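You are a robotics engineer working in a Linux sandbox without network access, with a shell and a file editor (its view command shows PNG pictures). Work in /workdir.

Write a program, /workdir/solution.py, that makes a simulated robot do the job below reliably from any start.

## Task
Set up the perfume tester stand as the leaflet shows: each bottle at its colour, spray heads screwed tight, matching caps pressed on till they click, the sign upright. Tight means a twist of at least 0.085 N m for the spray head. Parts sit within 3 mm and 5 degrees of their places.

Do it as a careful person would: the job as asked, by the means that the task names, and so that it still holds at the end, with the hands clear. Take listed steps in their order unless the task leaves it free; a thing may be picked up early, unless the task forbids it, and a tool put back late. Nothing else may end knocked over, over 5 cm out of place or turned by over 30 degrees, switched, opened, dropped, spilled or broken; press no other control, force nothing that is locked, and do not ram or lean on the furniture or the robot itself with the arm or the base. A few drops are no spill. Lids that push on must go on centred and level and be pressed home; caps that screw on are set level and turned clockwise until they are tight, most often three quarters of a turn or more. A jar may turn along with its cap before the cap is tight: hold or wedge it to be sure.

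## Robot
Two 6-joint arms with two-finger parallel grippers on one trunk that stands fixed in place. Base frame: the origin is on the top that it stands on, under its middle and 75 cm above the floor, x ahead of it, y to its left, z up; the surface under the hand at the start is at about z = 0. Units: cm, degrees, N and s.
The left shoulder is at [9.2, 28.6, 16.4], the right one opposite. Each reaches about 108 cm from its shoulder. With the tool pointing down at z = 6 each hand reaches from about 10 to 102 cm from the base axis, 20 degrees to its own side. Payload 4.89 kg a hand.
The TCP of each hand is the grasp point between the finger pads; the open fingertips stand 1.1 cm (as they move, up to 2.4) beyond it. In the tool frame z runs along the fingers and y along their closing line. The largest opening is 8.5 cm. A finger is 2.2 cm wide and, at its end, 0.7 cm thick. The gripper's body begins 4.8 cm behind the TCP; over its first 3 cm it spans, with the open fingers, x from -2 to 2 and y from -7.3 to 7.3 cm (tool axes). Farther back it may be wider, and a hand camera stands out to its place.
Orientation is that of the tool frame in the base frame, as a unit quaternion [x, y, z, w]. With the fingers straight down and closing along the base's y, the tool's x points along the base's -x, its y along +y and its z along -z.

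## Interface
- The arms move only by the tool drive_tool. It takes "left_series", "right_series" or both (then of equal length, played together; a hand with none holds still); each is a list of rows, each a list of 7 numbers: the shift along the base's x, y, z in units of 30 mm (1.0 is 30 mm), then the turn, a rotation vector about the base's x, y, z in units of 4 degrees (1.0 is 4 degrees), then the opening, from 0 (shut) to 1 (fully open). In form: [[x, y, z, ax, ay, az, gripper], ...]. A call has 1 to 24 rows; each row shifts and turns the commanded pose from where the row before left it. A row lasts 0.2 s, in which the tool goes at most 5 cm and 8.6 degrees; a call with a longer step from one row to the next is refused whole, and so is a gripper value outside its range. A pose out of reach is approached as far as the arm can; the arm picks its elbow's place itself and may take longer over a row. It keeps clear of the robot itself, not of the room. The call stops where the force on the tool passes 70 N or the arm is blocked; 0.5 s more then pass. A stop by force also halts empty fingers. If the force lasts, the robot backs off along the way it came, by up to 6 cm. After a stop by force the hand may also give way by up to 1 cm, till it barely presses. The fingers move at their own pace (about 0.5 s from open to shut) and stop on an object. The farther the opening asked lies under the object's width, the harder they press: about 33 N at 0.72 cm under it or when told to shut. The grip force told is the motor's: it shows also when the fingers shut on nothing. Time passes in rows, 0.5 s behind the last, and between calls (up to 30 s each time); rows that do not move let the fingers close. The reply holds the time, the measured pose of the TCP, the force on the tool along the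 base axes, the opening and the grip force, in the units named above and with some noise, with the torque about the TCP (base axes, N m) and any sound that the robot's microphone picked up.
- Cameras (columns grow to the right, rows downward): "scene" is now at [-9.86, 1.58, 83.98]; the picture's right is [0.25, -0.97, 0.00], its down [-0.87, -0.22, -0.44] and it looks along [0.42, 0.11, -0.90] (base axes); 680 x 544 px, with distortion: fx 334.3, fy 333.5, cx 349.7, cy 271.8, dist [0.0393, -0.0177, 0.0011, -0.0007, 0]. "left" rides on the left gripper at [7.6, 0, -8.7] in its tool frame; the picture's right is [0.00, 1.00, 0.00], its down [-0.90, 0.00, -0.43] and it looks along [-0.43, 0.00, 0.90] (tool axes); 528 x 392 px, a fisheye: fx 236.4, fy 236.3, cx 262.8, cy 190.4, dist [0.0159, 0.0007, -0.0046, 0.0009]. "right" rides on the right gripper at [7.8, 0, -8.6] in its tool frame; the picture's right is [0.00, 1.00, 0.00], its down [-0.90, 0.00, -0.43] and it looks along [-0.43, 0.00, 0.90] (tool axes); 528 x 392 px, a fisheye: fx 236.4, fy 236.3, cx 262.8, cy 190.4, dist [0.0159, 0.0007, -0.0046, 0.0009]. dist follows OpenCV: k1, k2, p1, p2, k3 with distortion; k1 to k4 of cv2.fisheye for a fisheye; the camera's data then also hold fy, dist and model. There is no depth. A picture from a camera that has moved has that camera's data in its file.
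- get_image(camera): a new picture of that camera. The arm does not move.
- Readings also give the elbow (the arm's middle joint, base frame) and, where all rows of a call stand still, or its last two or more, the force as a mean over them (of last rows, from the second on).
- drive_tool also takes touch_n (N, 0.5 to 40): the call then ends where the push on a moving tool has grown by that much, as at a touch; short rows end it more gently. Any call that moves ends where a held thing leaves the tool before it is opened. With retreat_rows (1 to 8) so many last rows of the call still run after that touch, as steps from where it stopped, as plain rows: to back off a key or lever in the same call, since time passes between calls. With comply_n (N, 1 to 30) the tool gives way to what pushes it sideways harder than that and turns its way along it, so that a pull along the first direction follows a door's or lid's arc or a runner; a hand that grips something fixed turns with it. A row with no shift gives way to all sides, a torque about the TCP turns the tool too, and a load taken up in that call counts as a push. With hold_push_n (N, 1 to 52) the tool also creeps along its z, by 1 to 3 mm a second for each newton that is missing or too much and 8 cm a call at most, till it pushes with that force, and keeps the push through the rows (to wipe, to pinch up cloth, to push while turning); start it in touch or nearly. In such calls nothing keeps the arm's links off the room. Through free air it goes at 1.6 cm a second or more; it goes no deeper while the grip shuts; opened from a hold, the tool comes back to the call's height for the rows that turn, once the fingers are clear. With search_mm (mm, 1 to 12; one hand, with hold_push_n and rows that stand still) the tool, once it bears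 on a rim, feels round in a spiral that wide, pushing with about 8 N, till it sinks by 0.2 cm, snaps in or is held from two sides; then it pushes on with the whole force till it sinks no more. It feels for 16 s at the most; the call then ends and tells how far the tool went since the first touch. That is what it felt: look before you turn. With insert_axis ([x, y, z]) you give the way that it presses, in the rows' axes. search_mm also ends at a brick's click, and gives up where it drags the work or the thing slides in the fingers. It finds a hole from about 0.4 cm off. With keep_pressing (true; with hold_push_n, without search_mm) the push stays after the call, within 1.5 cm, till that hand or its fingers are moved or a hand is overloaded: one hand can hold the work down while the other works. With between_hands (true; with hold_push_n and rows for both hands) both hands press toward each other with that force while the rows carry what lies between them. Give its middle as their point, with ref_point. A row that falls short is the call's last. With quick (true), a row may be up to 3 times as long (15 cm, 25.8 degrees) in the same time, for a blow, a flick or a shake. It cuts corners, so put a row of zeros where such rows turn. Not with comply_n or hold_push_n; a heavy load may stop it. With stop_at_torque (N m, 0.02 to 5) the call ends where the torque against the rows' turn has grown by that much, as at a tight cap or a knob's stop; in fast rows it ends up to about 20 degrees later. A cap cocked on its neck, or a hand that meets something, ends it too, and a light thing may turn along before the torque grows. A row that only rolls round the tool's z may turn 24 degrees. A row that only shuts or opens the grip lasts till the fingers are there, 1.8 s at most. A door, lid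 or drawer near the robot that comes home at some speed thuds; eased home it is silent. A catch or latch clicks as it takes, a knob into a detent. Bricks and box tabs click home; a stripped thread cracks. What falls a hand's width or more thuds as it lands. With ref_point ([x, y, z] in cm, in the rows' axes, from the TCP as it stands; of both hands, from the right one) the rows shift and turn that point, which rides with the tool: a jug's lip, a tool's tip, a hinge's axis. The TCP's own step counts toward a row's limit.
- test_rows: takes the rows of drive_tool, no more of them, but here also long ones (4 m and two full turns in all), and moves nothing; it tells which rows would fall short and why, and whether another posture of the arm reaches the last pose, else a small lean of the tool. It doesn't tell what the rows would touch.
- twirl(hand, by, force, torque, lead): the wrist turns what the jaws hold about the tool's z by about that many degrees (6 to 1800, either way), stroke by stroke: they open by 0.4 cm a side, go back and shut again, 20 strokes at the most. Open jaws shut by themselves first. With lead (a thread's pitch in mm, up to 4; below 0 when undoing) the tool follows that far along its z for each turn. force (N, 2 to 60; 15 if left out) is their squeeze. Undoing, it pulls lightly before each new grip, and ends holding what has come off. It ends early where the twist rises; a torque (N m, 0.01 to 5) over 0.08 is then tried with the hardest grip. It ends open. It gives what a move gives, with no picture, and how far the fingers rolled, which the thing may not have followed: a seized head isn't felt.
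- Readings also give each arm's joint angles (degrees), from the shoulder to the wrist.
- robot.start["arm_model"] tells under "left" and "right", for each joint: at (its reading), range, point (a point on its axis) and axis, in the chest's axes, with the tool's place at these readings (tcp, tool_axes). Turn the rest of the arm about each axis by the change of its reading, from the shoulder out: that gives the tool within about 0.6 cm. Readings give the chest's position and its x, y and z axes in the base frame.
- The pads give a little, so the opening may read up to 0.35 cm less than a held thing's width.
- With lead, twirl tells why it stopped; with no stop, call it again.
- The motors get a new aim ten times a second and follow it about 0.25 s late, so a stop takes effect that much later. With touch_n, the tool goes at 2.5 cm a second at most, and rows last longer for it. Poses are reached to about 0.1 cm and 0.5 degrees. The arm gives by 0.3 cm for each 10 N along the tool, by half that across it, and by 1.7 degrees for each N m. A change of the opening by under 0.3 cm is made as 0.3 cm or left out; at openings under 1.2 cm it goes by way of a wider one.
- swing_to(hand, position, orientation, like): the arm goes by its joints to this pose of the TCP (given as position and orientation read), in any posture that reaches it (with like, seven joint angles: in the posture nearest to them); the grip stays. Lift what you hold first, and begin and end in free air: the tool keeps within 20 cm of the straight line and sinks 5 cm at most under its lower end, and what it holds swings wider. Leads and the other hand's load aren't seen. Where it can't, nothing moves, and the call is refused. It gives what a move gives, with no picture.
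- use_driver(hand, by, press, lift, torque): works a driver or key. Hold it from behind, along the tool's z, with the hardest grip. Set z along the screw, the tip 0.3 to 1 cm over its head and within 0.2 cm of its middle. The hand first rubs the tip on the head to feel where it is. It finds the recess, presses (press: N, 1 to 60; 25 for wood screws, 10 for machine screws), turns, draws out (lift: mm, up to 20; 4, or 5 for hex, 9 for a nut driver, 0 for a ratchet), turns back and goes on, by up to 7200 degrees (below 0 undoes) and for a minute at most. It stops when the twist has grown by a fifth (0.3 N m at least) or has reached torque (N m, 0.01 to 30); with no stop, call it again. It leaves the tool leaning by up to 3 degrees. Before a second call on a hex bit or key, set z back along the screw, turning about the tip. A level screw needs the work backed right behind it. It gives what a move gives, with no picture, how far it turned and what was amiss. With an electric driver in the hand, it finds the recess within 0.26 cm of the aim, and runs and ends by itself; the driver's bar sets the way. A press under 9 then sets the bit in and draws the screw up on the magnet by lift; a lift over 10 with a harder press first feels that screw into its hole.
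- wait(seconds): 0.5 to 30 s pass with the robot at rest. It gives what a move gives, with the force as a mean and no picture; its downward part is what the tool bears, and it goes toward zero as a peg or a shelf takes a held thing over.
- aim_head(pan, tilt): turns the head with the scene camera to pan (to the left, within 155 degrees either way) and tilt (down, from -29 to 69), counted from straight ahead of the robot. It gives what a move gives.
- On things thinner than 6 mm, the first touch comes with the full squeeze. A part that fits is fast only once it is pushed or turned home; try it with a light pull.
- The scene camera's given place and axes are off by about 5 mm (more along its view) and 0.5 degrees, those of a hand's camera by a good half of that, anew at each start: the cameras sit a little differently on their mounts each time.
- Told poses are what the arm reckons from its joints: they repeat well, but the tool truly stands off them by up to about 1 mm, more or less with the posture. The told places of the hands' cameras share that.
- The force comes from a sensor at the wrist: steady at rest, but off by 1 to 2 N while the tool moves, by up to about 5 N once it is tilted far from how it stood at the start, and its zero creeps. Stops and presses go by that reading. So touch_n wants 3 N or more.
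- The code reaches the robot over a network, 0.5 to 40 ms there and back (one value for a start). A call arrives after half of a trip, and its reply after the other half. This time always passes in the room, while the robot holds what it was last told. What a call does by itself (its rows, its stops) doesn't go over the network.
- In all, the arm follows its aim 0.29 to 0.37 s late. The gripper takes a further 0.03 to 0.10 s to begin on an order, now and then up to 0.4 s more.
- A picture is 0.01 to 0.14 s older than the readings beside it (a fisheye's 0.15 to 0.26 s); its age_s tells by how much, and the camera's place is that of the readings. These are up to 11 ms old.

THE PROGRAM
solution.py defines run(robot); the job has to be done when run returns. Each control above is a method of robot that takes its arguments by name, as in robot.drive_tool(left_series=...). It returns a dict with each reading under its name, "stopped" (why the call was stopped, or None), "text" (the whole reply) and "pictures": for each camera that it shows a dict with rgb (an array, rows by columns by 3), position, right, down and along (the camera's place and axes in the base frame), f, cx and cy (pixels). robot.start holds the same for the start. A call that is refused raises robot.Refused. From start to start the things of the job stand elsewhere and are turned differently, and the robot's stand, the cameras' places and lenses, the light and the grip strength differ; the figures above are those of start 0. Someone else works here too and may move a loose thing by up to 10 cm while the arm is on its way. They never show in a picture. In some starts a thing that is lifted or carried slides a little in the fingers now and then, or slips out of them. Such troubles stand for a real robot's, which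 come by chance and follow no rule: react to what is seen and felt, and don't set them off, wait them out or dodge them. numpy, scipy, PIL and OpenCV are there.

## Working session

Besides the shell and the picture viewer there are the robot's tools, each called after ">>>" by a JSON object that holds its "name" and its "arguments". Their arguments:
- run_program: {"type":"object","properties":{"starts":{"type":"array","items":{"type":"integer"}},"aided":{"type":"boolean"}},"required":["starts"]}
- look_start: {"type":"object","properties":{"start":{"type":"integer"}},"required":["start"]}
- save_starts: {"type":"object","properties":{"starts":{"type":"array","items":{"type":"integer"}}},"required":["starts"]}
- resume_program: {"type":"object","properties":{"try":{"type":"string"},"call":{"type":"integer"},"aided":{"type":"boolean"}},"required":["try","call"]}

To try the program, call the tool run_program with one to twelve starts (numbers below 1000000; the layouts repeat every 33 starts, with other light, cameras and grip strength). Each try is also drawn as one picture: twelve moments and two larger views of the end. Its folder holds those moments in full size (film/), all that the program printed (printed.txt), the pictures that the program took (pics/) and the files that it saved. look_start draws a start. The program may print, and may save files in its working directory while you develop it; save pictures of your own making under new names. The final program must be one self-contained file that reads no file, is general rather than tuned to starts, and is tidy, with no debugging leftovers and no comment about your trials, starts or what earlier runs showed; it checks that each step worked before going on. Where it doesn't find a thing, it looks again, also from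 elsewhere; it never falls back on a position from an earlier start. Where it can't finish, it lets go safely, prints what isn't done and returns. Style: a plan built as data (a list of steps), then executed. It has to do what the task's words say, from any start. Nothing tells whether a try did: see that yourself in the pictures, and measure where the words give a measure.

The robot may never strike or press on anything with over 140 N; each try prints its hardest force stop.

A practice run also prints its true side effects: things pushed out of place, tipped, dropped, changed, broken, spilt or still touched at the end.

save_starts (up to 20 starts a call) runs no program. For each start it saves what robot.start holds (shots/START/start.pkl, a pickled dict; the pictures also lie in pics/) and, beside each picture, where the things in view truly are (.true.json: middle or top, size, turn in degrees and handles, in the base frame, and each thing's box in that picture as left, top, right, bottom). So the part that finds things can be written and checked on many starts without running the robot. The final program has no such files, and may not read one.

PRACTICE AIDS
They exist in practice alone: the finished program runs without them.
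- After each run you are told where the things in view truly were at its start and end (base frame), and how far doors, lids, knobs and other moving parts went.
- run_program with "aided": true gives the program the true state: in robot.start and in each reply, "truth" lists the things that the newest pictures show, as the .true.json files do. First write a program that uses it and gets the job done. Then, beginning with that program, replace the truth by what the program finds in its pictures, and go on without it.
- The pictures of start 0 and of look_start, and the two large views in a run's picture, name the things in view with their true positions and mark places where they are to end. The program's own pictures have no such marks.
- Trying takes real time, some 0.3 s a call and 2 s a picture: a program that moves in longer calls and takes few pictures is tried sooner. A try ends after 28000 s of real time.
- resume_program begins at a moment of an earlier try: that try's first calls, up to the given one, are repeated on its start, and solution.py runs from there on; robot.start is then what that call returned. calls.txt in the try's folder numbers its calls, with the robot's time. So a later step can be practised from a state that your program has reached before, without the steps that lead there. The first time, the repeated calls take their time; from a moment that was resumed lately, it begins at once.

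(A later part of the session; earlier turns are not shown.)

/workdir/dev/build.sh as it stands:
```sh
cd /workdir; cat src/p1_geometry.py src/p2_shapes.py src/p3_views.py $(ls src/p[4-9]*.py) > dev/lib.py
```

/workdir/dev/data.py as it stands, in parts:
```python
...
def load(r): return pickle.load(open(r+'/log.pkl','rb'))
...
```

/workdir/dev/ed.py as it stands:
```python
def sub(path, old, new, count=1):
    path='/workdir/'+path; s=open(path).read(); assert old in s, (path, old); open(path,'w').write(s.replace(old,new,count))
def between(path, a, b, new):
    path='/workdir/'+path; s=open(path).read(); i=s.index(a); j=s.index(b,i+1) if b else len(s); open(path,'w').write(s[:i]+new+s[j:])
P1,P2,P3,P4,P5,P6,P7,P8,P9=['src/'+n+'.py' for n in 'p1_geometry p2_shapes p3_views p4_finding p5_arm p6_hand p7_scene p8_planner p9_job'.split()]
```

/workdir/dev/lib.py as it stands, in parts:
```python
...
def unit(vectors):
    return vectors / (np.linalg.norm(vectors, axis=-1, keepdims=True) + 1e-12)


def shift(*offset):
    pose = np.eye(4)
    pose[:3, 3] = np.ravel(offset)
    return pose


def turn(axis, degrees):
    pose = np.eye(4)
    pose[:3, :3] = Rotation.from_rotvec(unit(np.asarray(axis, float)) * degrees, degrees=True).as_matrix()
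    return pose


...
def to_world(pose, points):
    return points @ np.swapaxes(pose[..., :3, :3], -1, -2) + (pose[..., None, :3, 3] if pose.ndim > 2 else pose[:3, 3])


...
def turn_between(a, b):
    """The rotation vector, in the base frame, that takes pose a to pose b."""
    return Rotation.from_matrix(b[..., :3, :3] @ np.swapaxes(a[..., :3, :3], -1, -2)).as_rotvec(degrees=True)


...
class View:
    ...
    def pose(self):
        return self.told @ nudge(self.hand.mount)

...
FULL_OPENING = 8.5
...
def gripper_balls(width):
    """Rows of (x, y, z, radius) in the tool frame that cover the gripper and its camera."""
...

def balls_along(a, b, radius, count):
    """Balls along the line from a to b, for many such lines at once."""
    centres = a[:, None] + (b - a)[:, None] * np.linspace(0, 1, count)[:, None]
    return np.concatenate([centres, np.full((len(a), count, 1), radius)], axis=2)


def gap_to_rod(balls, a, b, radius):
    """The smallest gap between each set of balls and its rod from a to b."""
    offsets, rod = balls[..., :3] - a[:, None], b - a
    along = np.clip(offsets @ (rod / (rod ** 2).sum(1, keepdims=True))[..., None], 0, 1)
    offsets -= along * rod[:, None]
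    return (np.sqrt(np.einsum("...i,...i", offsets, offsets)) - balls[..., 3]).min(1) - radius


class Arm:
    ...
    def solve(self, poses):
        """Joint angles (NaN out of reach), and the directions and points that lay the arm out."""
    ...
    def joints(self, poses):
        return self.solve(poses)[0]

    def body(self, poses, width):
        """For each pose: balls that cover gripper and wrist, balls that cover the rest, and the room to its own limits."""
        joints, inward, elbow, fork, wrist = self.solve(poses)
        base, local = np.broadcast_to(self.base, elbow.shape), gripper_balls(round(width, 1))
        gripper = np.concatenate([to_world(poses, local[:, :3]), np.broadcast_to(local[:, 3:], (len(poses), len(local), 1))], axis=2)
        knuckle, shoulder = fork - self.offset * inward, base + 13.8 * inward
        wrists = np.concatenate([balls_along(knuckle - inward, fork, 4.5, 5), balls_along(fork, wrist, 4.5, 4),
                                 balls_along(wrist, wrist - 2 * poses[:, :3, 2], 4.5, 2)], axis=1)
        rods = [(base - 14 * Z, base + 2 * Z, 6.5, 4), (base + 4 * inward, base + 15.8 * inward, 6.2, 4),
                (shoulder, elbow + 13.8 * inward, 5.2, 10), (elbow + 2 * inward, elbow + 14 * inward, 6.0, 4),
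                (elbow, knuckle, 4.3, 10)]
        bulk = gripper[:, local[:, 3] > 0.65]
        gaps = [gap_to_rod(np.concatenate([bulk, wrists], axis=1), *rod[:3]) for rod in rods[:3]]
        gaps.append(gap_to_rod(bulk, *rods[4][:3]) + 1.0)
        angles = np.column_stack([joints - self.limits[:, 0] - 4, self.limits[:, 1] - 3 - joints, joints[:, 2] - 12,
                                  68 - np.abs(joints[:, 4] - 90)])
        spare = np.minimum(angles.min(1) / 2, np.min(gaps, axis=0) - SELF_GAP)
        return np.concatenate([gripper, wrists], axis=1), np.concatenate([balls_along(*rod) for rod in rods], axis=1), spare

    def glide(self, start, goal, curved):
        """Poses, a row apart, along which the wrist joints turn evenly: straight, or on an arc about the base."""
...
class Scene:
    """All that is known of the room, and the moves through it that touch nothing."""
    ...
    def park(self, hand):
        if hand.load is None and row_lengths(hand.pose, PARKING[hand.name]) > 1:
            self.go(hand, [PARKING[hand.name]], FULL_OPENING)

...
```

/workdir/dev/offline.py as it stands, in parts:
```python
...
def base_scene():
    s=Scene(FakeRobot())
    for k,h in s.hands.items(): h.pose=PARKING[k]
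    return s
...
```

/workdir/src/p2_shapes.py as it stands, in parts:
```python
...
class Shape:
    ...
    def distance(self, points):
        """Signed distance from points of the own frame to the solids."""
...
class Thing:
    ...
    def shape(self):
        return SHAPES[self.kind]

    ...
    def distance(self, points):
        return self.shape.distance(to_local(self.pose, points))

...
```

>>> {"name": "resume_program", "arguments": {"try": "018_start75", "call": 216}}

```text
start 75: the program ran to its end; ended at 597 s after 2 calls; force stops 0; side effects: pt spray1 is still touched; picture: runs/019_start75/film.png
truly, at the start (base frame, cm): tester stand middle [28.5, -13.4, 1.8], turned -163.0 degrees; pink rose tester middle [28.0, 20.4, 4.6], turned -90.0 degrees; yellow lemon tester middle [27.2, 33.3, 4.6], turned -173.0 degrees; blue ocean tester middle [29.1, 13.9, 4.6], turned -47.0 degrees; green mint tester middle [28.0, 27.6, 4.6], turned -90.0 degrees; scent sign middle [40.5, 31.0, 8.3], turned -90.0 degrees; spray head middle [37.8, 35.9, 2.0], turned -2.0 degrees; pink tester cap middle [21.6, 26.1, 2.7], turned 72.0 degrees; spray head middle [38.5, 25.4, 2.0], turned -175.0 degrees; yellow tester cap middle [18.9, 11.7, 2.7], turned -62.0 degrees; spray head middle [34.8, 20.4, 5.0], turned -90.0 degrees; blue tester cap middle [21.3, 34.8, 2.7], turned -90.0 degrees; spray head middle [34.9, 7.9, 1.2], turned 72.0 degrees; green tester cap middle [21.3, 20.4, 2.7], turned -90.0 degrees; tester stand leaflet middle [55.2, 20.6, 13.3], turned -90.0 degrees; perfume bottle trigger middle [66.2, -13.8, 2.9], turned to -0.0 degrees (shut 0.0, open 16.0)
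truly, at the end (base frame, cm): tester stand middle [28.5, -13.4, 1.8], turned -163.0 degrees; pink rose tester middle [37.3, -9.4, 5.0], turned -71.0 degrees; yellow lemon tester middle [31.2, -11.3, 5.0], turned 109.0 degrees; blue ocean tester middle [25.1, -13.1, 5.0], turned -73.0 degrees; green mint tester middle [18.9, -15.0, 5.0], turned -163.0 degrees; scent sign middle [41.7, 30.7, 8.3], turned -91.0 degrees; spray head middle [25.4, 0.9, 1.2], turned 0.0 degrees; pink tester cap middle [21.6, 25.9, 2.7], turned 72.0 degrees; spray head middle [25.4, -13.1, 12.8], turned 100.0 degrees; yellow tester cap middle [18.8, 11.5, 2.7], turned -63.0 degrees; spray head middle [37.3, -9.4, 6.6], turned -114.0 degrees; blue tester cap middle [21.4, 34.6, 2.7], turned -91.0 degrees; spray head middle [31.2, -11.3, 6.6], turned 42.0 degrees; green tester cap middle [21.2, 20.2, 2.7], turned -91.0 degrees; bagged beige trousers middle [35.2, -47.3, 2.9], turned -103.0 degrees; folded sarong middle [35.3, -47.4, 0.9], turned -103.0 degrees
truly, parts that move: perfume bottle trigger turns from 0 (shut) to 16 (open) degrees: -0 at the start, -0 to -0 on the way, -0 at the end
right [23.6, -13.37, 15.26] [65.2, 7.5, 0.0, 159.4, 211.2, 135.8, 36.3]
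left [56.99, 33.03, 46.02] [-4.9, 3.4, 0.0, 69.7, 73.2, 90.2, -4.9]
: [-4.9, 3.4, 0.0, 69.7, 73.2, 90.2, -4.9]
left_elbow: [8.59, 41.5, 58.79]
right_position: [23.6, -13.37, 15.26]
right_orientation: [-0.071, 0.863, 0.041, 0.499]
right_force: [2.0, 0.6, -1.0]
right_torque: [-0.05, 0.11, -0.11]
right_width: 2.45
right_grip_force: 40.7
right_joint angles: [65.2, 7.5, 0.0, 159.4, 211.2, 135.8, 36.3]
right_elbow: [7.7, -36.69, 58.49]
right hand out of reach, approached as far as the arm can: row 6 (row 6: the arm would meet the robot's body; short by 0.3 cm and 0.0 degrees)
right joints allow a turn about the tool's z of: [0.0, -210.0]
chest position: [-0.01, -0.0, 16.4]
chest axes: [[1.0, 0.0, 0.0], [0.0, 1.0, 0.0], [0.0, 0.0, 1.0]]
head pan, tilt: [11.0, 63.6]
right hand would fall short: row 1, 2, 3, 4, 5, 6 (row 1: the arm would meet the robot's body; short by 1.5 cm and 0.0 degrees; no clear posture reaches the last pose from here; it does with the tool turned by [-7.0, -1.0, -13.0] degrees about the base axes)
every row is in reach
```

>>> {"name": "resume_program", "arguments": {"try": "018_start12", "call": 254}}

```text
start 12: the program ran to its end; ended at 806 s after 2 calls; force stops 0; side effects: none; picture: runs/020_start12/film.png
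truly, at the start (base frame, cm): tester stand middle [27.5, -10.6, 1.8], turned -51.0 degrees; pink rose tester middle [28.0, 20.4, 4.6], turned -90.0 degrees; yellow lemon tester middle [26.1, 33.1, 4.6], turned -116.0 degrees; blue ocean tester middle [29.7, 10.1, 4.6], turned -65.0 degrees; green mint tester middle [28.0, 27.6, 4.6], turned -90.0 degrees; scent sign middle [40.5, 31.0, 8.3], turned -90.0 degrees; spray head middle [37.1, 40.3, 1.2], turned 94.0 degrees; pink tester cap middle [21.3, 27.6, 2.7], turned -90.0 degrees; spray head middle [34.8, 27.6, 5.0], turned -90.0 degrees; yellow tester cap middle [19.1, 13.1, 2.7], turned 103.0 degrees; spray head middle [34.8, 20.4, 5.0], turned -90.0 degrees; blue tester cap middle [20.6, 42.6, 1.6], turned -177.0 degrees; spray head middle [38.7, 7.5, 1.2], turned -104.0 degrees; green tester cap middle [21.3, 20.4, 2.7], turned -90.0 degrees; tester stand leaflet middle [54.7, 15.5, 13.3], turned -91.0 degrees; perfume bottle trigger middle [66.2, -13.8, 2.9], turned to -0.0 degrees (shut 0.0, open 16.0)
truly, at the end (base frame, cm): tester stand middle [27.5, -10.6, 1.8], turned -51.0 degrees; pink rose tester middle [20.6, -3.9, 5.0], turned -141.0 degrees; yellow lemon tester middle [24.6, -8.8, 5.0], turned 129.0 degrees; blue ocean tester middle [28.6, -13.8, 5.0], turned -140.0 degrees; green mint tester middle [32.6, -18.8, 5.0], turned -140.0 degrees; scent sign middle [40.5, 31.0, 8.3], turned -90.0 degrees; spray head middle [32.6, -18.8, 6.6], turned -27.0 degrees; pink tester cap middle [20.6, -3.9, 9.3], turned -133.0 degrees; yellow tester cap middle [24.6, -8.8, 9.3], turned 97.0 degrees; blue tester cap middle [20.6, 42.6, 1.6], turned -177.0 degrees; spray head middle [28.6, -13.8, 6.6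], turned 41.0 degrees; green tester cap middle [21.3, 20.4, 2.7], turned -90.0 degrees; tester parts board middle [30.5, 24.0, 2.9], turned -90.0 degrees; tester stand leaflet middle [54.7, 15.5, 13.3], turned -91.0 degrees; small orange t-shirt middle [27.7, 67.1, -21.8], its own corners (two of the hem, then the upper outer ends) [[28.6, 65.3, -22.9], [29.2, 67.4, -24.9], [21.7, 69.0, -24.9], [38.2, 69.5, -24.3]], the middle of its top edge [28.1, 73.3, -24.9], 20% lying open
truly, parts that move: perfume bottle trigger turns from 0 (shut) to 16 (open) degrees: -0 at the start, -0 to -0 on the way, -0 at the end
right [6.07, -82.04, 45.98] [-109.5, -13.1, 0.0, 84.7, 71.9, 90.0, 0.4]
left [22.65, 35.02, 9.45] [-11.0, -39.7, 0.0, 151.1, 101.3, 97.9, 121.6]
-39.7, 0.0, 151.1, 101.3, 97.9, 121.6]
left_elbow: [-20.51, 36.11, 49.11]
left hand out of reach, approached as far as the arm can: row 17 (row 17: the arm would meet the robot's body; short by 0.7 cm and 4.0 degrees)
right_position: [6.07, -82.04, 45.98]
right_orientation: [0.819, 0.574, -0.002, 0.001]
right_force: [-0.1, -0.2, -0.1]
right_torque: [0.05, -0.03, -0.02]
right_width: 8.52
right_grip_force: 0.1
right_joint angles: [-109.5, -13.1, 0.0, 84.7, 71.9, 90.0, 0.4]
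right_elbow: [9.91, -33.23, 57.8]
left joints allow a turn about the tool's z of: [0.0, -50.0]
chest position: [0.01, -0.01, 16.38]
chest axes: [[1.0, 0.0, 0.0], [0.0, 1.0, 0.0], [0.0, 0.0, 1.0]]
head pan, tilt: [10.8, 62.2]
left hand would fall short: row 5, 6 (row 5: the arm would meet the robot's body; short by 1.2 cm and 0.0 degrees; no clear posture reaches the last pose from here; it does with the tool turned by [10.0, -11.0, -3.0] degrees about the base axes)
left hand would fall short: row 1, 2, 3, 4, 5, 6 (row 1: the arm would meet the robot's body; short by 1.5 cm and 0.0 degrees; another posture of the arm reaches the last pose)
```

```bash
cd /workdir/dev; cat t_self.py exp7.py; ls ../runs/*/*.pkl | grep -v -e scene -e log.pkl; ls *.pkl; grep -n "test_rows" -r *.py | cut -c1-160
```

```text
import pickle
src=''.join(open(f'/workdir/src/{f}.py').read() for f in ['p1_geometry','p2_shapes','p5_arm'])
src=src.replace("        usable = ((joints >","        self.gaps=np.array(gaps).T\n        usable = ((joints >")
SELF_GAP=0
exec(src)
st,L,T=pickle.load(open('/workdir/runs/006_start0/log.pkl','rb'))
st=pickle.load(open('/workdir/shots/0/start.pkl','rb'))
np.set_printoptions(precision=1,suppress=True,linewidth=200)
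for h in ('left','right'):
    a=Arm(h,st); print(a.base,a.upper,a.fore,a.offset,a.link,a.tool)
    for r,c,q in L[16:20:3]:
        P=np.eye(4);P[:3,:3]=Rotation.from_quat(r[h+'_orientation']).as_matrix();P[:3,3]=r[h+'_position']; print(a.joints(P[None]),r[h+'_joint angles'])
a=Arm('left',st); P=np.array([shift(p) for p,Q,t in T]); P[:,:3,:3]=[Q for p,Q,t in T]
_,u=a.body(P,4.25); ok=np.array(['every' in t[2] for t in T]); g=a.gaps; J=a.joints(P)
for k in np.argsort(np.nan_to_num(g.min(1),nan=-99)):
    if -2<g[k].min()<5 or (not ok[k] and g[k].min()>0): print(ok[k],g[k],J[k],T[k][2][38:100])
def run(robot):
    r=robot.start; print({k:r[k] for k in r if k.startswith('left') and 'joint' not in k})
    for rows in ([[0,0,0.3,0,0,0,0]]*3+[[0]*7],)*2:
        r=robot.drive_tool(left_series=rows); print({k:r[k] for k in r if k.startswith('left') and 'joint' not in k})
par.pkl
par2.pkl
par3.pkl
table0.pkl
table4.pkl
table5.pkl
table9.pkl
exp6.py:111:        try: T.append((p,Q,robot.test_rows(left_series=[[0,0,0]+[float(x) for x in rv/4]+[0.5],[float(x) for x in d/3]+[0,0,0,0.5]])['text']))
```

```bash
cd /workdir; cp dev/lib.py solution.py; cat > dev/exp8.py <<'EOF'
def run(robot):
    import pickle,time
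    scene=Scene(robot); rng=np.random.default_rng(int(abs(robot.start['left_position'][0]*1000))); out=[]; t0=time.time()
    for h in scene.hands.values(): scene.park(h)
    while time.time()-t0<700:
        name='left' if rng.random()<0.7 else 'right'; h=scene.hands[name]; n=400
        pos=rng.uniform((12,-28,1),(46,48,32),(n,3)); lean=rng.uniform(0,75,n)*(rng.random(n)<0.85); az=rng.uniform(0,360,n); roll=rng.uniform(0,360,n)
        P=np.array([shift(p)@turn(Z,a)@turn(Y,l)@turn(Z,r)@turn(Y,180) for p,a,l,r in zip(pos,az,lean,roll)])
        w=rng.choice([3.0,4.5,8.5]); sp=h.arm.body(P,w)[2]; J=h.arm.joints(P)
        ok=(sp>-2.5)&(sp<(4 if rng.random()<0.85 else 9))&(np.abs(J[:,5])<160)&(np.abs(J[:,4]-90)<62)
        for goal in P[ok][:6]:
            wrist=goal[:3,3]-24*goal[:3,2]-h.arm.base; away=unit(wrist*(1,1,0))
            stage=shift(away*16+Z*rng.uniform(0,10))@goal
            if not h.arm.body(stage[None],w)[2][0]>2: continue
            path=h.arm.glide(h.pose,stage,True); path=np.concatenate([path[::-1][::len(path)//8+1][::-1],goal[None]])
            before=np.concatenate([h.pose[None],path[:-1]])
            rows=np.column_stack([(path-before)[:,:3,3]/3,turn_between(before,path)/4,np.full(len(path),w/8.5)])
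            try: out.append((name,w,stage,goal,len(path),robot.test_rows(**{name+'_series':rows.tolist()})['text']))
            except robot.Refused as e: print(e); return
    pickle.dump(out,open('tests.pkl','wb')); print(len(out),sum('every' in o[-1] for o in out))
EOF
cat dev/exp8.py >> solution.py
```

```text
(no output)
```

>>> {"name": "run_program", "arguments": {"starts": [0,3], "aided": true}}

```text
start 0: the program ran to its end; ended at 132 s after 5288 calls; force stops 0; side effects: none; picture: runs/021_start0/film.png
truly, at the start (base frame, cm): tester stand middle [27.5, -17.6, 1.8], turned -179.0 degrees; pink rose tester middle [28.0, 20.4, 4.6], turned -90.0 degrees; yellow lemon tester middle [28.0, 34.8, 4.6], turned -90.0 degrees; blue ocean tester middle [28.0, 13.2, 4.6], turned -90.0 degrees; green mint tester middle [28.0, 27.6, 4.6], turned -90.0 degrees; scent sign middle [40.5, 31.0, 8.3], turned -90.0 degrees; spray head middle [32.5, 44.0, 1.2], turned -168.0 degrees; pink tester cap middle [22.9, 26.6, 2.7], turned 102.0 degrees; spray head middle [34.8, 27.6, 5.0], turned -90.0 degrees; yellow tester cap middle [20.0, 10.7, 2.7], turned 35.0 degrees; spray head middle [34.8, 20.4, 5.0], turned -90.0 degrees; blue tester cap middle [21.3, 34.8, 2.7], turned -90.0 degrees; spray head middle [38.5, 14.1, 2.0], turned -6.0 degrees; green tester cap middle [22.6, 21.1, 2.7], turned 126.0 degrees; perfume bottle trigger middle [66.2, -13.8, 2.9], turned to -0.0 degrees (shut 0.0, open 16.0); perfume spray bottle middle [62.9, -20.7, 2.9], turned 173.0 degrees
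truly, at the end (base frame, cm): tester stand middle [27.5, -17.6, 1.8], turned -179.0 degrees; pink rose tester middle [28.0, 20.4, 4.6], turned -90.0 degrees; yellow lemon tester middle [28.0, 34.8, 4.6], turned -90.0 degrees; blue ocean tester middle [28.0, 13.2, 4.6], turned -90.0 degrees; green mint tester middle [28.0, 27.6, 4.6], turned -90.0 degrees; scent sign middle [40.5, 31.0, 8.3], turned -90.0 degrees; spray head middle [32.5, 44.0, 1.2], turned -168.0 degrees; pink tester cap middle [22.9, 26.6, 2.7], turned 102.0 degrees; spray head middle [34.8, 27.6, 5.0], turned -90.0 degrees; yellow tester cap middle [20.0, 10.7, 2.7], turned 35.0 degrees; spray head middle [34.8, 20.4, 5.0], turned -90.0 degrees; blue tester cap middle [21.3, 34.8, 2.7], turned -90.0 degrees; spray head middle [38.5, 14.1, 2.0], turned -6.0 degrees; green tester cap middle [22.6, 21.1, 2.7], turned 126.0 degrees; tester stand leaflet middle [55.6, 15.4, 13.3], turned -87.0 degrees
truly, parts that move: perfume bottle trigger turns from 0 (shut) to 16 (open) degrees: -0 at the start, -0 to -0 on the way, -0 at the end
5285 3841

start 3: the program ran to its end; ended at 71 s after 5884 calls; force stops 0; side effects: none; picture: runs/021_start3/film.png
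truly, at the start (base frame, cm): tester stand middle [29.3, -9.6, 1.8], turned -55.0 degrees; pink rose tester middle [28.0, 20.4, 4.6], turned -90.0 degrees; yellow lemon tester middle [28.0, 34.8, 4.6], turned -90.0 degrees; blue ocean tester middle [28.0, 13.2, 4.6], turned -90.0 degrees; green mint tester middle [30.0, 28.8, 4.6], turned 28.0 degrees; scent sign middle [40.5, 31.0, 8.3], turned -90.0 degrees; spray head middle [34.5, 41.2, 1.1], turned -37.0 degrees; pink tester cap middle [21.3, 27.6, 2.7], turned -90.0 degrees; spray head middle [34.8, 27.6, 5.0], turned -90.0 degrees; yellow tester cap middle [21.3, 13.2, 2.7], turned -90.0 degrees; spray head middle [37.7, 18.3, 2.0], turned 169.0 degrees; blue tester cap middle [25.3, 40.1, 1.9], turned -107.0 degrees; spray head middle [38.2, 13.5, 2.0], turned 169.0 degrees; green tester cap middle [20.2, 21.8, 2.7], turned 162.0 degrees; tester stand leaflet middle [56.0, 15.0, 13.3], turned -90.0 degrees; tester parts board middle [30.5, 24.0, 2.9], turned -90.0 degrees
truly, at the end (base frame, cm): tester stand middle [29.3, -9.6, 1.8], turned -55.0 degrees; pink rose tester middle [28.0, 20.4, 4.6], turned -90.0 degrees; yellow lemon tester middle [28.0, 34.8, 4.6], turned -90.0 degrees; blue ocean tester middle [28.0, 13.2, 4.6], turned -90.0 degrees; green mint tester middle [30.0, 28.8, 4.6], turned 28.0 degrees; scent sign middle [40.5, 31.0, 8.3], turned -90.0 degrees; spray head middle [34.5, 41.2, 1.1], turned -37.0 degrees; pink tester cap middle [21.3, 27.6, 2.7], turned -90.0 degrees; spray head middle [34.8, 27.6, 5.0], turned -90.0 degrees; yellow tester cap middle [21.3, 13.2, 2.7], turned -90.0 degrees; spray head middle [37.7, 18.3, 2.0], turned 169.0 degrees; blue tester cap middle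 [25.3, 40.1, 1.9], turned -107.0 degrees; spray head middle [38.2, 13.5, 2.0], turned 169.0 degrees; green tester cap middle [20.2, 21.8, 2.7], turned 162.0 degrees; tester stand leaflet middle [56.0, 15.0, 13.3], turned -90.0 degrees; folded sweatshirt middle [87.4, 28.6, 13.8], turned -101.0 degrees
truly, parts that move: perfume bottle trigger turns from 0 (shut) to 16 (open) degrees: -0 at the start, -0 to -0 on the way, -0 at the end
5881 4180
```

```bash
cd /workdir/dev; cat > selfdata.py <<'EOF'
from offline import *
import re,collections
D=sum((pickle.load(open('/workdir/runs/021_start%d/tests.pkl'%k,'rb')) for k in (0,3)),[])
S=base_scene()
def parse(o):
    t=o[5]
    if 'every' in t: return 'ok',0
    m=re.search(r'short: row (\d+).*?\(row \d+: (.*?); short by (\S+) cm and (\S+) deg',t)
    if int(m[1])!=o[4]: return 'early',0
    return m[2],float(m[3])
R=[parse(o) for o in D]
if __name__=='__main__':
    print(collections.Counter(r[0] for r in R))
    sp=np.array([S.hands[o[0]].arm.body(o[3][None],o[1])[2][0] for o in D])
    k=np.array([r[0] for r in R])
    for lo in np.arange(-2.5,9,0.75):
        m=(sp>=lo)&(sp<lo+0.75); print(lo,dict(collections.Counter(k[m].tolist())))
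EOF
python selfdata.py
```

```text
Counter({'ok': 8021, "the arm would meet the robot's body": 1846, 'early': 1264, 'the arm would meet the other arm': 22, 'joint 6 at its end (1 is at the shoulder)': 10, 'joint 4 at its end (1 is at the shoulder)': 3})
-2.5 {"the arm would meet the robot's body": 445, 'ok': 37, 'early': 13, 'joint 4 at its end (1 is at the shoulder)': 3, 'joint 6 at its end (1 is at the shoulder)': 2}
-1.75 {'ok': 98, "the arm would meet the robot's body": 434, 'early': 6, 'joint 6 at its end (1 is at the shoulder)': 1}
-1.0 {"the arm would meet the robot's body": 360, 'ok': 198, 'early': 11}
-0.25 {'ok': 418, "the arm would meet the robot's body": 180, 'early': 12}
0.5 {'ok': 538, 'early': 19, "the arm would meet the robot's body": 118, 'joint 6 at its end (1 is at the shoulder)': 2}
1.25 {'ok': 843, 'early': 67, "the arm would meet the robot's body": 99, 'joint 6 at its end (1 is at the shoulder)': 1}
2.0 {'ok': 1254, "the arm would meet the robot's body": 78, 'early': 275}
2.75 {'ok': 1670, 'early': 406, "the arm would meet the robot's body": 72, 'joint 6 at its end (1 is at the shoulder)': 4, 'the arm would meet the other arm': 6}
3.5 {'early': 309, 'ok': 1419, 'the arm would meet the other arm': 5, "the arm would meet the robot's body": 51}
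4.25 {'ok': 61, 'early': 13}
5.0 {'ok': 101, 'early': 12, "the arm would meet the robot's body": 1}
5.75 {'ok': 274, 'early': 39, 'the arm would meet the other arm': 2}
6.5 {'ok': 746, 'early': 61, 'the arm would meet the other arm': 5}
7.25 {'ok': 243, 'early': 13, 'the arm would meet the other arm': 1}
8.0 {'ok': 121, 'the arm would meet the other arm': 3, 'early': 8}
8.75 {}
```

```bash
cd /workdir/dev; cat > selffit.py <<'EOF'
from selfdata import *
k=np.array([r[0] for r in R]); use=np.flatnonzero((k=='ok')|(k=="the arm would meet the robot's body")); bad=k[use]!='ok'
def segs(P,names,W):
    out={}
    for name in ('left','right'):
        m=names==name; a=S.hands[name].arm; p=P[m]; j,inw,el,fo,wr=a.solve(p); b=np.broadcast_to(a.base,el.shape); T=lambda *v:to_world(p,np.array([v],float))[:,0]
        kn=fo-a.offset*inw; o=0*b
        d=dict(base=(b-16*Z,b),barrel=(b,b+13.8*inw),upper=(b+13.8*inw,el+13.8*inw),upper0=(b,el),elbow=(el,el+13.8*inw),fore=(el,kn),mast=(o,o+80*Z),mastlow=(o,o+16*Z),
               w1=(kn,fo),w2=(fo,wr),w3=(wr,T(0,0,-14)),grip=(T(0,0,-14),T(0,0,-5)),tip=(T(0,0,-5),T(0,0,0)),cam=(T(7.7,0,-8.7),T(7.7,0,-8.71)),cam2=(T(0,0,-11),T(7.7,0,-10)),
               fing=(T(0,-5,-4),T(0,5,-4)),back=(T(-5,0,-10),T(-5,0,-10.1)),kn=(kn,kn+0.01),fo=(fo,fo+0.01),wr=(wr,wr+0.01))
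        for n,v in d.items(): out.setdefault(n,np.zeros((len(P),2,3)))[m]=np.stack(v,1)
    return out
def sd(A,B):
    return gap_to_rod(balls_along(A[:,0],A[:,1],0,25),B[:,0],B[:,1],0)
names=np.array([D[i][0] for i in use]); W=np.array([D[i][1] for i in use]); P=np.array([D[i][3] for i in use])
Pb=np.array([shift(unit(D[i][2][:3,3]-D[i][3][:3,3])*R[i][1])@D[i][3] for i in use])
def feats(P):
    G=segs(P,names,W); F={}
    for a in 'w1 w2 w3 grip tip cam cam2 fing back kn fo wr fore'.split():
        for b in 'base barrel upper upper0 elbow fore mast mastlow'.split():
            if a!=b and not(b=='fore' and a in('w1','kn','fo')): F[a+'-'+b]=sd(G[a],G[b])
    return F
F=feats(P); Fb=feats(Pb)
if __name__=='__main__':
    left=bad.copy()
    for it in range(14):
        best=max(F,key=lambda n:(left&(F[n]<np.sort(F[n][~bad])[2])).sum()); th=np.sort(F[best][~bad])[2]; hit=left&(F[best]<th)
        print(best,'%.2f'%th,hit.sum(),'boundary',np.percentile(Fb[best][hit],[10,30,50,70,90]).round(1)); left&=~hit
    print(left.sum(),'of',bad.sum())
EOF
python selffit.py
```

```text
fo-upper0 18.76 398 boundary [19.  19.3 19.4 19.5 19.6]
fing-barrel 10.03 273 boundary [10.7 11.2 11.7 12.6 13.7]
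tip-barrel 9.10 105 boundary [ 9.4 10.2 10.6 11.2 12.4]
fore-mastlow 18.46 71 boundary [13.1 15.7 17.  18.5 33.8]
fing-base 11.06 33 boundary [11.2 12.1 13.  13.7 14.8]
tip-upper 6.91 26 boundary [ 8.1  8.7  9.2 10.  11.6]
cam2-upper 9.90 24 boundary [10.2 10.5 10.7 10.9 12.4]
w3-mastlow 8.07 19 boundary [ 6.   8.1 10.1 13.5 16.3]
fore-mast 8.13 15 boundary [ 8.5  9.3 12.5 13.8 14.4]
tip-base 10.11 14 boundary [10.  10.3 10.9 11.2 12.8]
kn-mast 13.00 13 boundary [10.3 10.8 10.9 12.1 12.3]
w3-barrel 14.30 11 boundary [15.7 15.7 16.1 17.2 20.6]
fing-fore 11.56 11 boundary [11.5 11.6 11.8 12.1 19.2]
cam2-base 11.78 9 boundary [11.3 11.4 11.6 11.9 14. ]
824 of 1846
```

```bash
cd /workdir/dev; cat > tmp.py <<'EOF'
from selffit import *
left=np.ones(len(bad),bool)
def score(f):
    o=np.argsort(f[left]); b=bad[left][o]; c=np.cumsum(np.where(b,1,-2)); i=c.argmax(); return c[i],f[left][o][i]
for it in range(14):
    best=max(F,key=lambda n:score(F[n])[0]); th=score(F[best])[1]; hit=left&(F[best]<=th)
    print(best,'%.2f'%th,(hit&bad).sum(),(hit&~bad).sum(),'boundary',np.percentile(Fb[best][hit&bad],[10,30,50,70,90]).round(1)); left&=~hit
print((left&bad).sum(),'of',bad.sum())
idx=np.flatnonzero(left&bad)
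for i in idx[:25]:
    a=S.hands[names[i]].arm; print(names[i],W[i],Pb[i,:3,3].round(),Pb[i,:3,2].round(1),a.joints(Pb[i][None])[0].round(),R[use[i]][1],a.body(Pb[i][None],W[i])[2].round(1))
EOF
python tmp.py
```

```text
w1-base 14.87 591 40 boundary [14.8 15.1 15.3 15.4 15.6]
fing-barrel 11.01 535 46 boundary [10.9 11.4 11.9 12.8 13.8]
fore-mastlow 20.23 108 7 boundary [14.1 16.4 18.6 23.2 36.3]
tip-barrel 9.43 65 4 boundary [ 9.5 10.1 10.5 10.8 11.5]
fing-upper 10.34 52 11 boundary [ 9.6 10.1 11.1 12.  12.6]
cam2-upper 10.14 30 2 boundary [10.3 10.6 10.6 10.9 11.1]
fing-base 11.56 27 4 boundary [12.  12.7 13.4 13.8 14.7]
tip-upper 8.14 11 1 boundary [8.4 8.6 8.7 9.  9.9]
cam-base 10.76 7 0 boundary [10.4 10.4 10.5 10.7 11.2]
kn-mast 12.49 9 1 boundary [10.5 10.8 10.8 11.5 12.2]
w2-mastlow 7.27 6 0 boundary [ 7.   8.3  8.7 11.3 15.2]
fing-fore 11.51 7 1 boundary [11.4 11.6 11.8 11.9 12.1]
cam-barrel 8.99 4 0 boundary [ 9.5  9.8 10.5 11.2 11.4]
back-barrel 9.46 3 0 boundary [ 9.6  9.9 10.1 10.1 10.2]
391 of 1846
left 3.0 [28. 27. 10.] [ 0.2 -0.2 -1. ] [-10. -49. 158. 121.  77.  89.] 0.6 [-0.2]
left 4.5 [13. 40. 28.] [-0.   0.5 -0.9] [  6. -63. 132.  65. 120. -62.] 2.1 [1.9]
left 3.0 [17. 47. 22.] [-0.5 -0.1 -0.9] [-56. -42. 133.  67. 108.  92.] 1.3 [1.9]
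left 3.0 [23. 35.  2.] [-0.4 -0.8 -0.4] [-51.  11. 148.  96.  80.  52.] 2.0 [1.2]
left 8.5 [20. 29. 31.] [-0.5 -0.7 -0.5] [-39. -29. 123.  33.  77. -46.] 1.3 [2.7]
left 8.5 [37. 26. 28.] [ 0.6 -0.5 -0.6] [ -38.  -60.  144.   95.   41. -124.] 2.6 [7.1]
left 8.5 [15. 40. 27.] [-0.2  0.2 -1. ] [-39. -67. 130.  62. 105. 123.] 0.6 [3.2]
left 8.5 [26. 45. 18.] [-0. -0. -1.] [-50. -52. 142.  89.  90.  53.] 1.4 [1.1]
left 4.5 [23. 45. 24.] [-0.1  0.2 -1. ] [-39. -56. 136.  84. 103. -17.] 2.5 [5.7]
left 4.5 [17. 40. 22.] [-0.5  0.7 -0.5] [ 14. -22. 133.  59. 126. -29.] 2.0 [1.2]
left 3.0 [10.  6. 19.] [ 0.5  0.7 -0.5] [ 85.  16. 101.  64. 125. -89.] 15.1 [3.7]
left 3.0 [22. 27. 22.] [-0.5 -0.6 -0.7] [-28. -30. 132.  57.  73.  76.] 1.0 [1.7]
left 4.5 [29. 43. 24.] [ 0.2 -0.7 -0.7] [-76. -33. 130.  52.  69.  -2.] 1.3 [1.3]
right 4.5 [ 14. -21.  22.] [-0.2  0.3 -0.9] [  0. -57. 137.  69.  72.  79.] 0.9 [-0.1]
left 4.5 [32. 46. 24.] [ 0.5  0.6 -0.6] [  -8.  -47.  159.  157.  124. -132.] 0.7 [-0.3]
left 3.0 [13. 22. 22.] [-0.3 -0.2 -0.9] [  9. -48. 134.  70.  77.  15.] 0.8 [1.8]
left 3.0 [40. 21. 25.] [ 0.7 -0.5 -0.5] [-18. -42. 158. 160.  46. 116.] 2.7 [-0.2]
left 4.5 [40. 30. 22.] [ 0.7 -0.1 -0.7] [ -9. -40. 159. 166.  80. -82.] 0.6 [-0.2]
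left 4.5 [33. 29. 22.] [ 0.5 -0.3 -0.8] [-40. -70. 147.  89.  56. 110.] 0.7 [3.2]
left 4.5 [29. 46. 27.] [ 0.2  0.  -1. ] [-54. -53. 132.  85.  83.  70.] 4.2 [7.1]
left 8.5 [15. 36. 26.] [-0.3 -0.1 -0.9] [-37. -56. 128.  54.  98. -55.] 1.9 [2.9]
left 8.5 [16. 34. 22.] [ 0.1  0.5 -0.9] [ 26. -54. 139.  80. 117.  91.] 1.4 [0.5]
left 4.5 [44. 33. 29.] [ 0.8 -0.4 -0.5] [-44. -52. 153. 135.  36. 145.] 2.8 [3.5]
right 3.0 [17.  2.  9.] [ 0.4  0.8 -0.5] [ 53.  39. 157. 258.  81. -76.] 0.3 [-1.5]
right 4.5 [19. -6. 26.] [ 0.8 -0.4 -0.5] [ 81.  -1. 116.  87. 148.  83.] 3.2 [1.7]
```

```bash
cd /workdir/dev; cat > selffit2.py <<'EOF'
from selfdata import *
k=np.array([r[0] for r in R]); use=np.flatnonzero((k=='ok')|(k=="the arm would meet the robot's body")); bad=k[use]!='ok'
names=np.array([D[i][0] for i in use]); W=np.array([D[i][1] for i in use]); P=np.array([D[i][3] for i in use])
Pb=np.array([shift(unit(D[i][2][:3,3]-D[i][3][:3,3])*R[i][1])@D[i][3] for i in use])
def feats(P):
    F={}
    for name in ('left','right'):
      for w in (3.0,4.5,8.5):
        m=(names==name)&(W==w); a=S.hands[name].arm; p=P[m]; j,inw,el,fo,wr=a.solve(p); b=np.broadcast_to(a.base,el.shape); kn=fo-a.offset*inw; o=0*b; tz=p[:,:3,2]; lk=unit(wr-fo)
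        L=gripper_balls(w); G=np.concatenate([to_world(p,L[:,:3]),np.broadcast_to(L[:,3:],(len(p),len(L),1))],2)
        A=dict(w1=balls_along(kn-1.3*inw,fo-0.7*inw,4,9),w2=np.concatenate([balls_along(fo-2*lk,wr,4,9),balls_along(wr-2*tz,wr+6*tz,4,6)],1),body=G[:,(L[:,2]<-10.5)&(np.abs(L[:,0])<4)],cam=G[:,L[:,0]>5],fing=G[:,(L[:,2]>-10.5)&(np.abs(L[:,0])<4)],back=G[:,L[:,0]<-4],fore=balls_along(el,kn,3.8,25),
               upper=balls_along(b+13.8*inw,el+13.8*inw,5,25),elbow=balls_along(el+2.7*inw,el+14.7*inw,5.5,6))
        B=dict(foot=(b-16*Z,b-10*Z,7.5),col=(b-10*Z,b+2*Z,6),barrel=(b+3.8*inw,b+15.8*inw,6),upper=(b+13.8*inw,el+13.8*inw,5),fore=(el,kn,3.8),mastlow=(o,o+6*Z,7),mast=(o+10*Z,o+(-12,-3,84),2),plate=(o+(-10,-2,9),o+(5,1,9),3))
        for x in A:
            for y in B:
                if (x,y) in (('w1','fore'),('w2','fore'),('fore','fore')) or (x in('upper','elbow','fore') and y not in('mast','mastlow','plate','foot')) or (x,y)==('upper','foot'): continue
                F.setdefault(x+'-'+y,np.zeros(len(P)))[m]=gap_to_rod(A[x],*B[y])
        for i in range(6): F.setdefault('j%d'%i,np.zeros(len(P)))[m]=j[:,i]; F.setdefault('-j%d'%i,np.zeros(len(P)))[m]=-j[:,i]
    return F
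F=feats(P); Fb=feats(Pb)
left=np.ones(len(bad),bool)
def score(f):
    o=np.argsort(f[left]); b=bad[left][o]; c=np.cumsum(np.where(b,1,-2)); i=c.argmax(); return c[i],f[left][o][i]
for it in range(14):
    best=max(F,key=lambda n:score(F[n])[0]); th=score(F[best])[1]; hit=left&(F[best]<=th)
    print(best,'%.2f'%th,(hit&bad).sum(),(hit&~bad).sum(),'boundary',np.percentile(Fb[best][hit&bad],[10,30,50,70,90]).round(1)); left&=~hit
print((left&bad).sum(),'of',bad.sum())
keys=[n for n in F if 'j' not in n]
for i in np.flatnonzero(left&bad)[:22]:
    a=S.hands[names[i]].arm; o=sorted(keys,key=lambda n:Fb[n][i])[:2]
    print(names[i][0],W[i],Pb[i,:3,3].round(),a.joints(Pb[i][None])[0].round(),R[use[i]][1],*['%s %.1f/%.1f'%(n,Fb[n][i],F[n][i]) for n in o])
EOF
python selffit2.py
```

```text
w1-col 3.50 567 3 boundary [3.7 3.8 3.9 4.1 4.6]
fing-barrel 1.78 541 61 boundary [1.2 2.  2.4 2.9 4.2]
elbow-mast 0.39 99 0 boundary [0.2 0.5 1.9 3.6 4.8]
w2-mast -1.05 104 5 boundary [-2.2 -1.3 -0.7  0.1  0.7]
fing-col 2.33 76 12 boundary [1.6 2.3 2.7 3.4 4.1]
fing-upper 1.09 45 6 boundary [-0.2  1.1  1.6  2.2  2.9]
cam-upper 2.74 33 3 boundary [3.  3.1 3.2 3.4 3.8]
w2-barrel 2.66 26 1 boundary [3.  3.2 3.3 3.3 3.4]
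w1-foot 3.83 14 0 boundary [4.4 4.7 4.8 5.  5.2]
fore-mast 4.84 6 0 boundary [5.3 6.  6.2 6.2 6.5]
w1-mastlow -1.21 5 0 boundary [-0.6 -0.5 -0.5 -0.3 -0.2]
cam-foot 3.50 5 0 boundary [3.2 3.5 4.2 4.2 5.5]
cam-col 2.09 5 0 boundary [1.8 2.  2.2 2.3 2.6]
j3 17.31 5 0 boundary [19.2 26.7 27.2 30.9 86.6]
315 of 1846
l 8.5 [40. 27.  9.] [ 16.   7. 159. 206. 110.   3.] 0.5 w2-barrel 3.2/2.7 w2-upper 3.5/3.0
r 8.5 [20. -6. 12.] [  46.   -9.  159.  187.   87. -159.] 0.4 w2-barrel 3.3/2.9 w2-upper 3.4/2.9
r 3.0 [ 15. -25.  19.] [ 19. -56. 142.  86.  90.  66.] 0.6 fing-barrel 4.2/3.4 fing-upper 5.3/4.5
l 3.0 [23. 35.  2.] [-51.  11. 148.  96.  80.  52.] 2.0 fing-barrel 4.4/3.4 fing-upper 5.4/4.5
r 3.0 [ 13. -24.  18.] [ 24. -58. 143.  85.  90. -47.] 1.2 fing-barrel 3.9/2.1 fing-upper 5.0/3.2
l 8.5 [15. 40. 27.] [-39. -67. 130.  62. 105. 123.] 0.6 fing-barrel 2.8/2.4 fing-upper 4.3/4.0
l 4.5 [28. 39. 11.] [ -50.  -40.  149.   91.   76. -155.] 0.8 fing-barrel 3.6/2.7 back-barrel 4.4/3.3
l 4.5 [29. 41.  4.] [ -67.   -4.  149.   96.   72. -133.] 2.9 fing-barrel 3.9/2.1 fing-upper 5.1/3.2
l 4.5 [35. 35.  1.] [-38. -11. 159. 138.  67.  60.] 0.7 w2-upper 3.3/2.6 w2-barrel 4.0/3.3
l 8.5 [23. 42. 26.] [-70. -18. 126.  41.  85. -19.] 1.4 fing-upper 2.7/1.7 fing-barrel 2.9/1.9
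l 4.5 [19. 37. 10.] [ -1. -39. 151.  97. 110.  58.] 0.6 cam-barrel 2.9/2.1 fing-barrel 3.2/2.6
l 4.5 [21. 33. 13.] [  2. -65. 155. 103. 102. 139.] 0.6 fing-barrel 3.1/2.1 back-barrel 3.4/2.7
l 4.5 [33. 29. 22.] [-40. -70. 147.  89.  56. 110.] 0.7 elbow-mast 5.6/3.0 upper-mast 6.2/3.7
l 8.5 [19. 45.  5.] [-62. -28. 154.  96.  98. 155.] 0.5 back-barrel 2.0/1.4 fing-barrel 2.8/2.2
l 4.5 [26. 34. 10.] [-18. -48. 154. 106.  90. -96.] 0.5 fing-barrel 3.3/2.7 fing-upper 4.3/3.7
l 8.5 [15. 36. 26.] [-37. -56. 128.  54.  98. -55.] 1.9 fing-upper 2.8/2.0 fing-barrel 3.1/3.2
r 3.0 [17.  2.  9.] [ 53.  39. 157. 258.  81. -76.] 0.3 w2-upper 2.2/1.8 back-plate 3.6/3.7
l 8.5 [15. 30.  3.] [  12.  -11.  150.  103.   99. -102.] 2.5 fing-foot 2.8/0.8 fing-barrel 3.5/2.6
l 3.0 [19. 41. 27.] [-63. -26. 125.  42.  94.  42.] 0.4 fing-upper 1.5/1.2 fing-barrel 2.2/2.0
l 4.5 [31. 44. 15.] [ -65.  -37.  143.   81.   70. -108.] 0.7 fing-barrel 2.7/1.8 fing-upper 4.5/3.6
l 3.0 [29. 47. 15.] [-39. -59. 156. 121.  96. 144.] 1.4 elbow-mast 4.8/1.6 w2-upper 5.2/4.9
l 3.0 [21. 22. 24.] [ -39.  -57.  136.   46.   61. -121.] 0.4 cam-barrel 2.8/2.4 cam-upper 3.8/3.4
```

```bash
cd /workdir/dev; python - <<'EOF'
from ed import *
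between(P5,'''        base, local = np.broadcast_to''','''        angles = np.column_stack''','''        base, backward = np.broadcast_to(self.base, elbow.shape), unit(fork - wrist)
        gripper, bulk = (placed(poses, balls) for balls in (gripper_balls(round(width, 1)), gripper_balls(FULL_OPENING)))
        knuckle, shoulder = fork - self.offset * inward, base + 13.8 * inward
        wrists = np.concatenate([balls_along(knuckle - inward, fork, 4.5, 5), balls_along(fork + 2 * backward, wrist, 4.5, 5),
                                 balls_along(wrist, wrist - 2 * poses[:, :3, 2], 4.5, 2)], axis=1)
        rods = [(base - 14 * Z, base + 2 * Z, 6.8, 4), (base + 4 * inward, base + 15.8 * inward, 6.2, 4),
                (shoulder, elbow + 13.8 * inward, 5.3, 10), (elbow + 2 * inward, elbow + 14 * inward, 6.0, 4),
                (elbow, knuckle, 4.3, 10)]
        gaps = [gap_to_rod(np.concatenate([bulk, wrists], axis=1), *rod[:3]) for rod in rods[:3]]
        gaps.append(gap_to_rod(bulk, *rods[4][:3]) + 1.0)
''')
sub(P5,'''def balls_along(''','''def placed(poses, balls):
    """The balls, given in the tool frame, at each of the poses."""
    return np.concatenate([to_world(poses, balls[:, :3]), np.broadcast_to(balls[:, 3:], (len(poses), len(balls), 1))], axis=2)


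def balls_along(''')
EOF
sh build.sh; cat > selffit3.py <<'EOF'
from selfdata import *
k=np.array([r[0] for r in R]); use=np.flatnonzero((k=='ok')|(k=="the arm would meet the robot's body")); bad=k[use]!='ok'
names=np.array([D[i][0] for i in use]); W=np.array([D[i][1] for i in use]); P=np.array([D[i][3] for i in use])
Pb=np.array([shift(unit(D[i][2][:3,3]-D[i][3][:3,3])*R[i][1])@D[i][3] for i in use])
def body(P):
    out=None
    for name in ('left','right'):
        m=names==name; r=S.hands[name].arm.body(P[m],8.5)
        out=out or [np.zeros((len(P),)+x.shape[1:]) for x in r]
        for o,x in zip(out,r): o[m]=x
    return out
near,links,sp=body(P); nb,lb,spb=body(Pb)
mg=lambda b:(S.mast.distance(b[...,:3])-b[...,3]).min(1)
mn,ml=mg(near),mg(links)
if __name__=='__main__':
    far=(mn>8)&(ml>8)
    for lo in np.arange(-2,3.1,0.4):
        m=far&(sp>=lo)&(sp<lo+0.4); print('%.1f'%lo,m.sum(),(m&bad).sum())
    print('more',(far&(sp>3.2)&bad).sum())
    for nm,g,o in (('near',mn,ml),('links',ml,mn)):
        print(nm,[(lo,int(((sp>1)&(o>g)&(g>=lo)&(g<lo+1)).sum()),int(((sp>1)&(o>g)&(g>=lo)&(g<lo+1)&bad).sum())) for lo in range(-4,9)])
    for i in np.flatnonzero(bad&(sp>0.4)&(mn>1.5)&(ml>0.3))[:30]:
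        a=S.hands[names[i]].arm; print(names[i][0],W[i],Pb[i,:3,3].round(),a.joints(Pb[i][None])[0].round(),R[use[i]][1],'sp %.1f/%.1f mn %.1f ml %.1f'%(sp[i],spb[i],mg(nb[i:i+1])[0],mg(lb[i:i+1])[0]),lb[i,21,:3].round())
EOF
python selffit3.py
```

```text
-2.0 210 161
-1.6 252 170
-1.2 234 99
-0.8 267 23
-0.4 268 6
-0.0 293 5
0.4 285 3
0.8 285 1
1.2 349 0
1.6 414 0
2.0 472 0
2.4 476 0
2.8 536 0
more 0
near [(-4, 27, 6), (-3, 35, 5), (-2, 45, 3), (-1, 63, 4), (0, 79, 5), (1, 68, 1), (2, 92, 0), (3, 90, 1), (4, 98, 0), (5, 108, 0), (6, 136, 0), (7, 130, 0), (8, 146, 0)]
links [(-4, 8, 5), (-3, 11, 2), (-2, 17, 6), (-1, 14, 1), (0, 24, 0), (1, 27, 0), (2, 46, 0), (3, 41, 1), (4, 57, 0), (5, 73, 0), (6, 69, 0), (7, 97, 0), (8, 100, 0)]
r 8.5 [ 42. -11.  10.] [ -6.  46. 155. 253.  29. 123.] 1.0 sp 0.4/1.5 mn 25.8 ml 14.5 [ 38. -31.  46.]
l 4.5 [22. 29.  5.] [  59.    8.  152.  122.  148. -100.] 1.6 sp 0.4/0.7 mn 3.2 ml 20.1 [-3. 30. 58.]
l 8.5 [44. 45. 30.] [-72. -55. 147.  95.  24. -35.] 5.1 sp 1.4/1.1 mn 36.3 ml -2.3 [ 8.  5. 41.]
l 4.5 [38.  8.  9.] [ 55.  22. 124. 139. 148. -99.] 2.7 sp 0.7/0.8 mn 9.9 ml 11.5 [ 4. 21. 56.]
l 4.5 [16. 11. 23.] [ 81.   1. 115.  73. 139.  85.] 18.5 sp 1.0/2.9 mn -6.8 ml 6.3 [-8. 39. 59.]
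l 4.5 [22.  0.  8.] [ 75.  19. 133. 159. 138.  24.] 14.5 sp 2.6/2.3 mn -3.3 ml 10.7 [-4. 25. 57.]
l 4.5 [27. 46. 13.] [  8.  -6. 145.  96. 147.  36.] 1.5 sp 0.4/0.4 mn 27.2 ml 13.7 [-1. 29. 59.]
l 4.5 [17. 15. 18.] [ 77.   2. 124.  81. 138. 101.] 17.0 sp 0.8/2.4 mn -4.9 ml 9.5 [-7. 38. 59.]
l 8.5 [45. 43. 28.] [-65. -55. 155. 123.  26.  48.] 6.0 sp 0.9/2.0 mn 34.4 ml -3.3 [ 4.  5. 41.]
```

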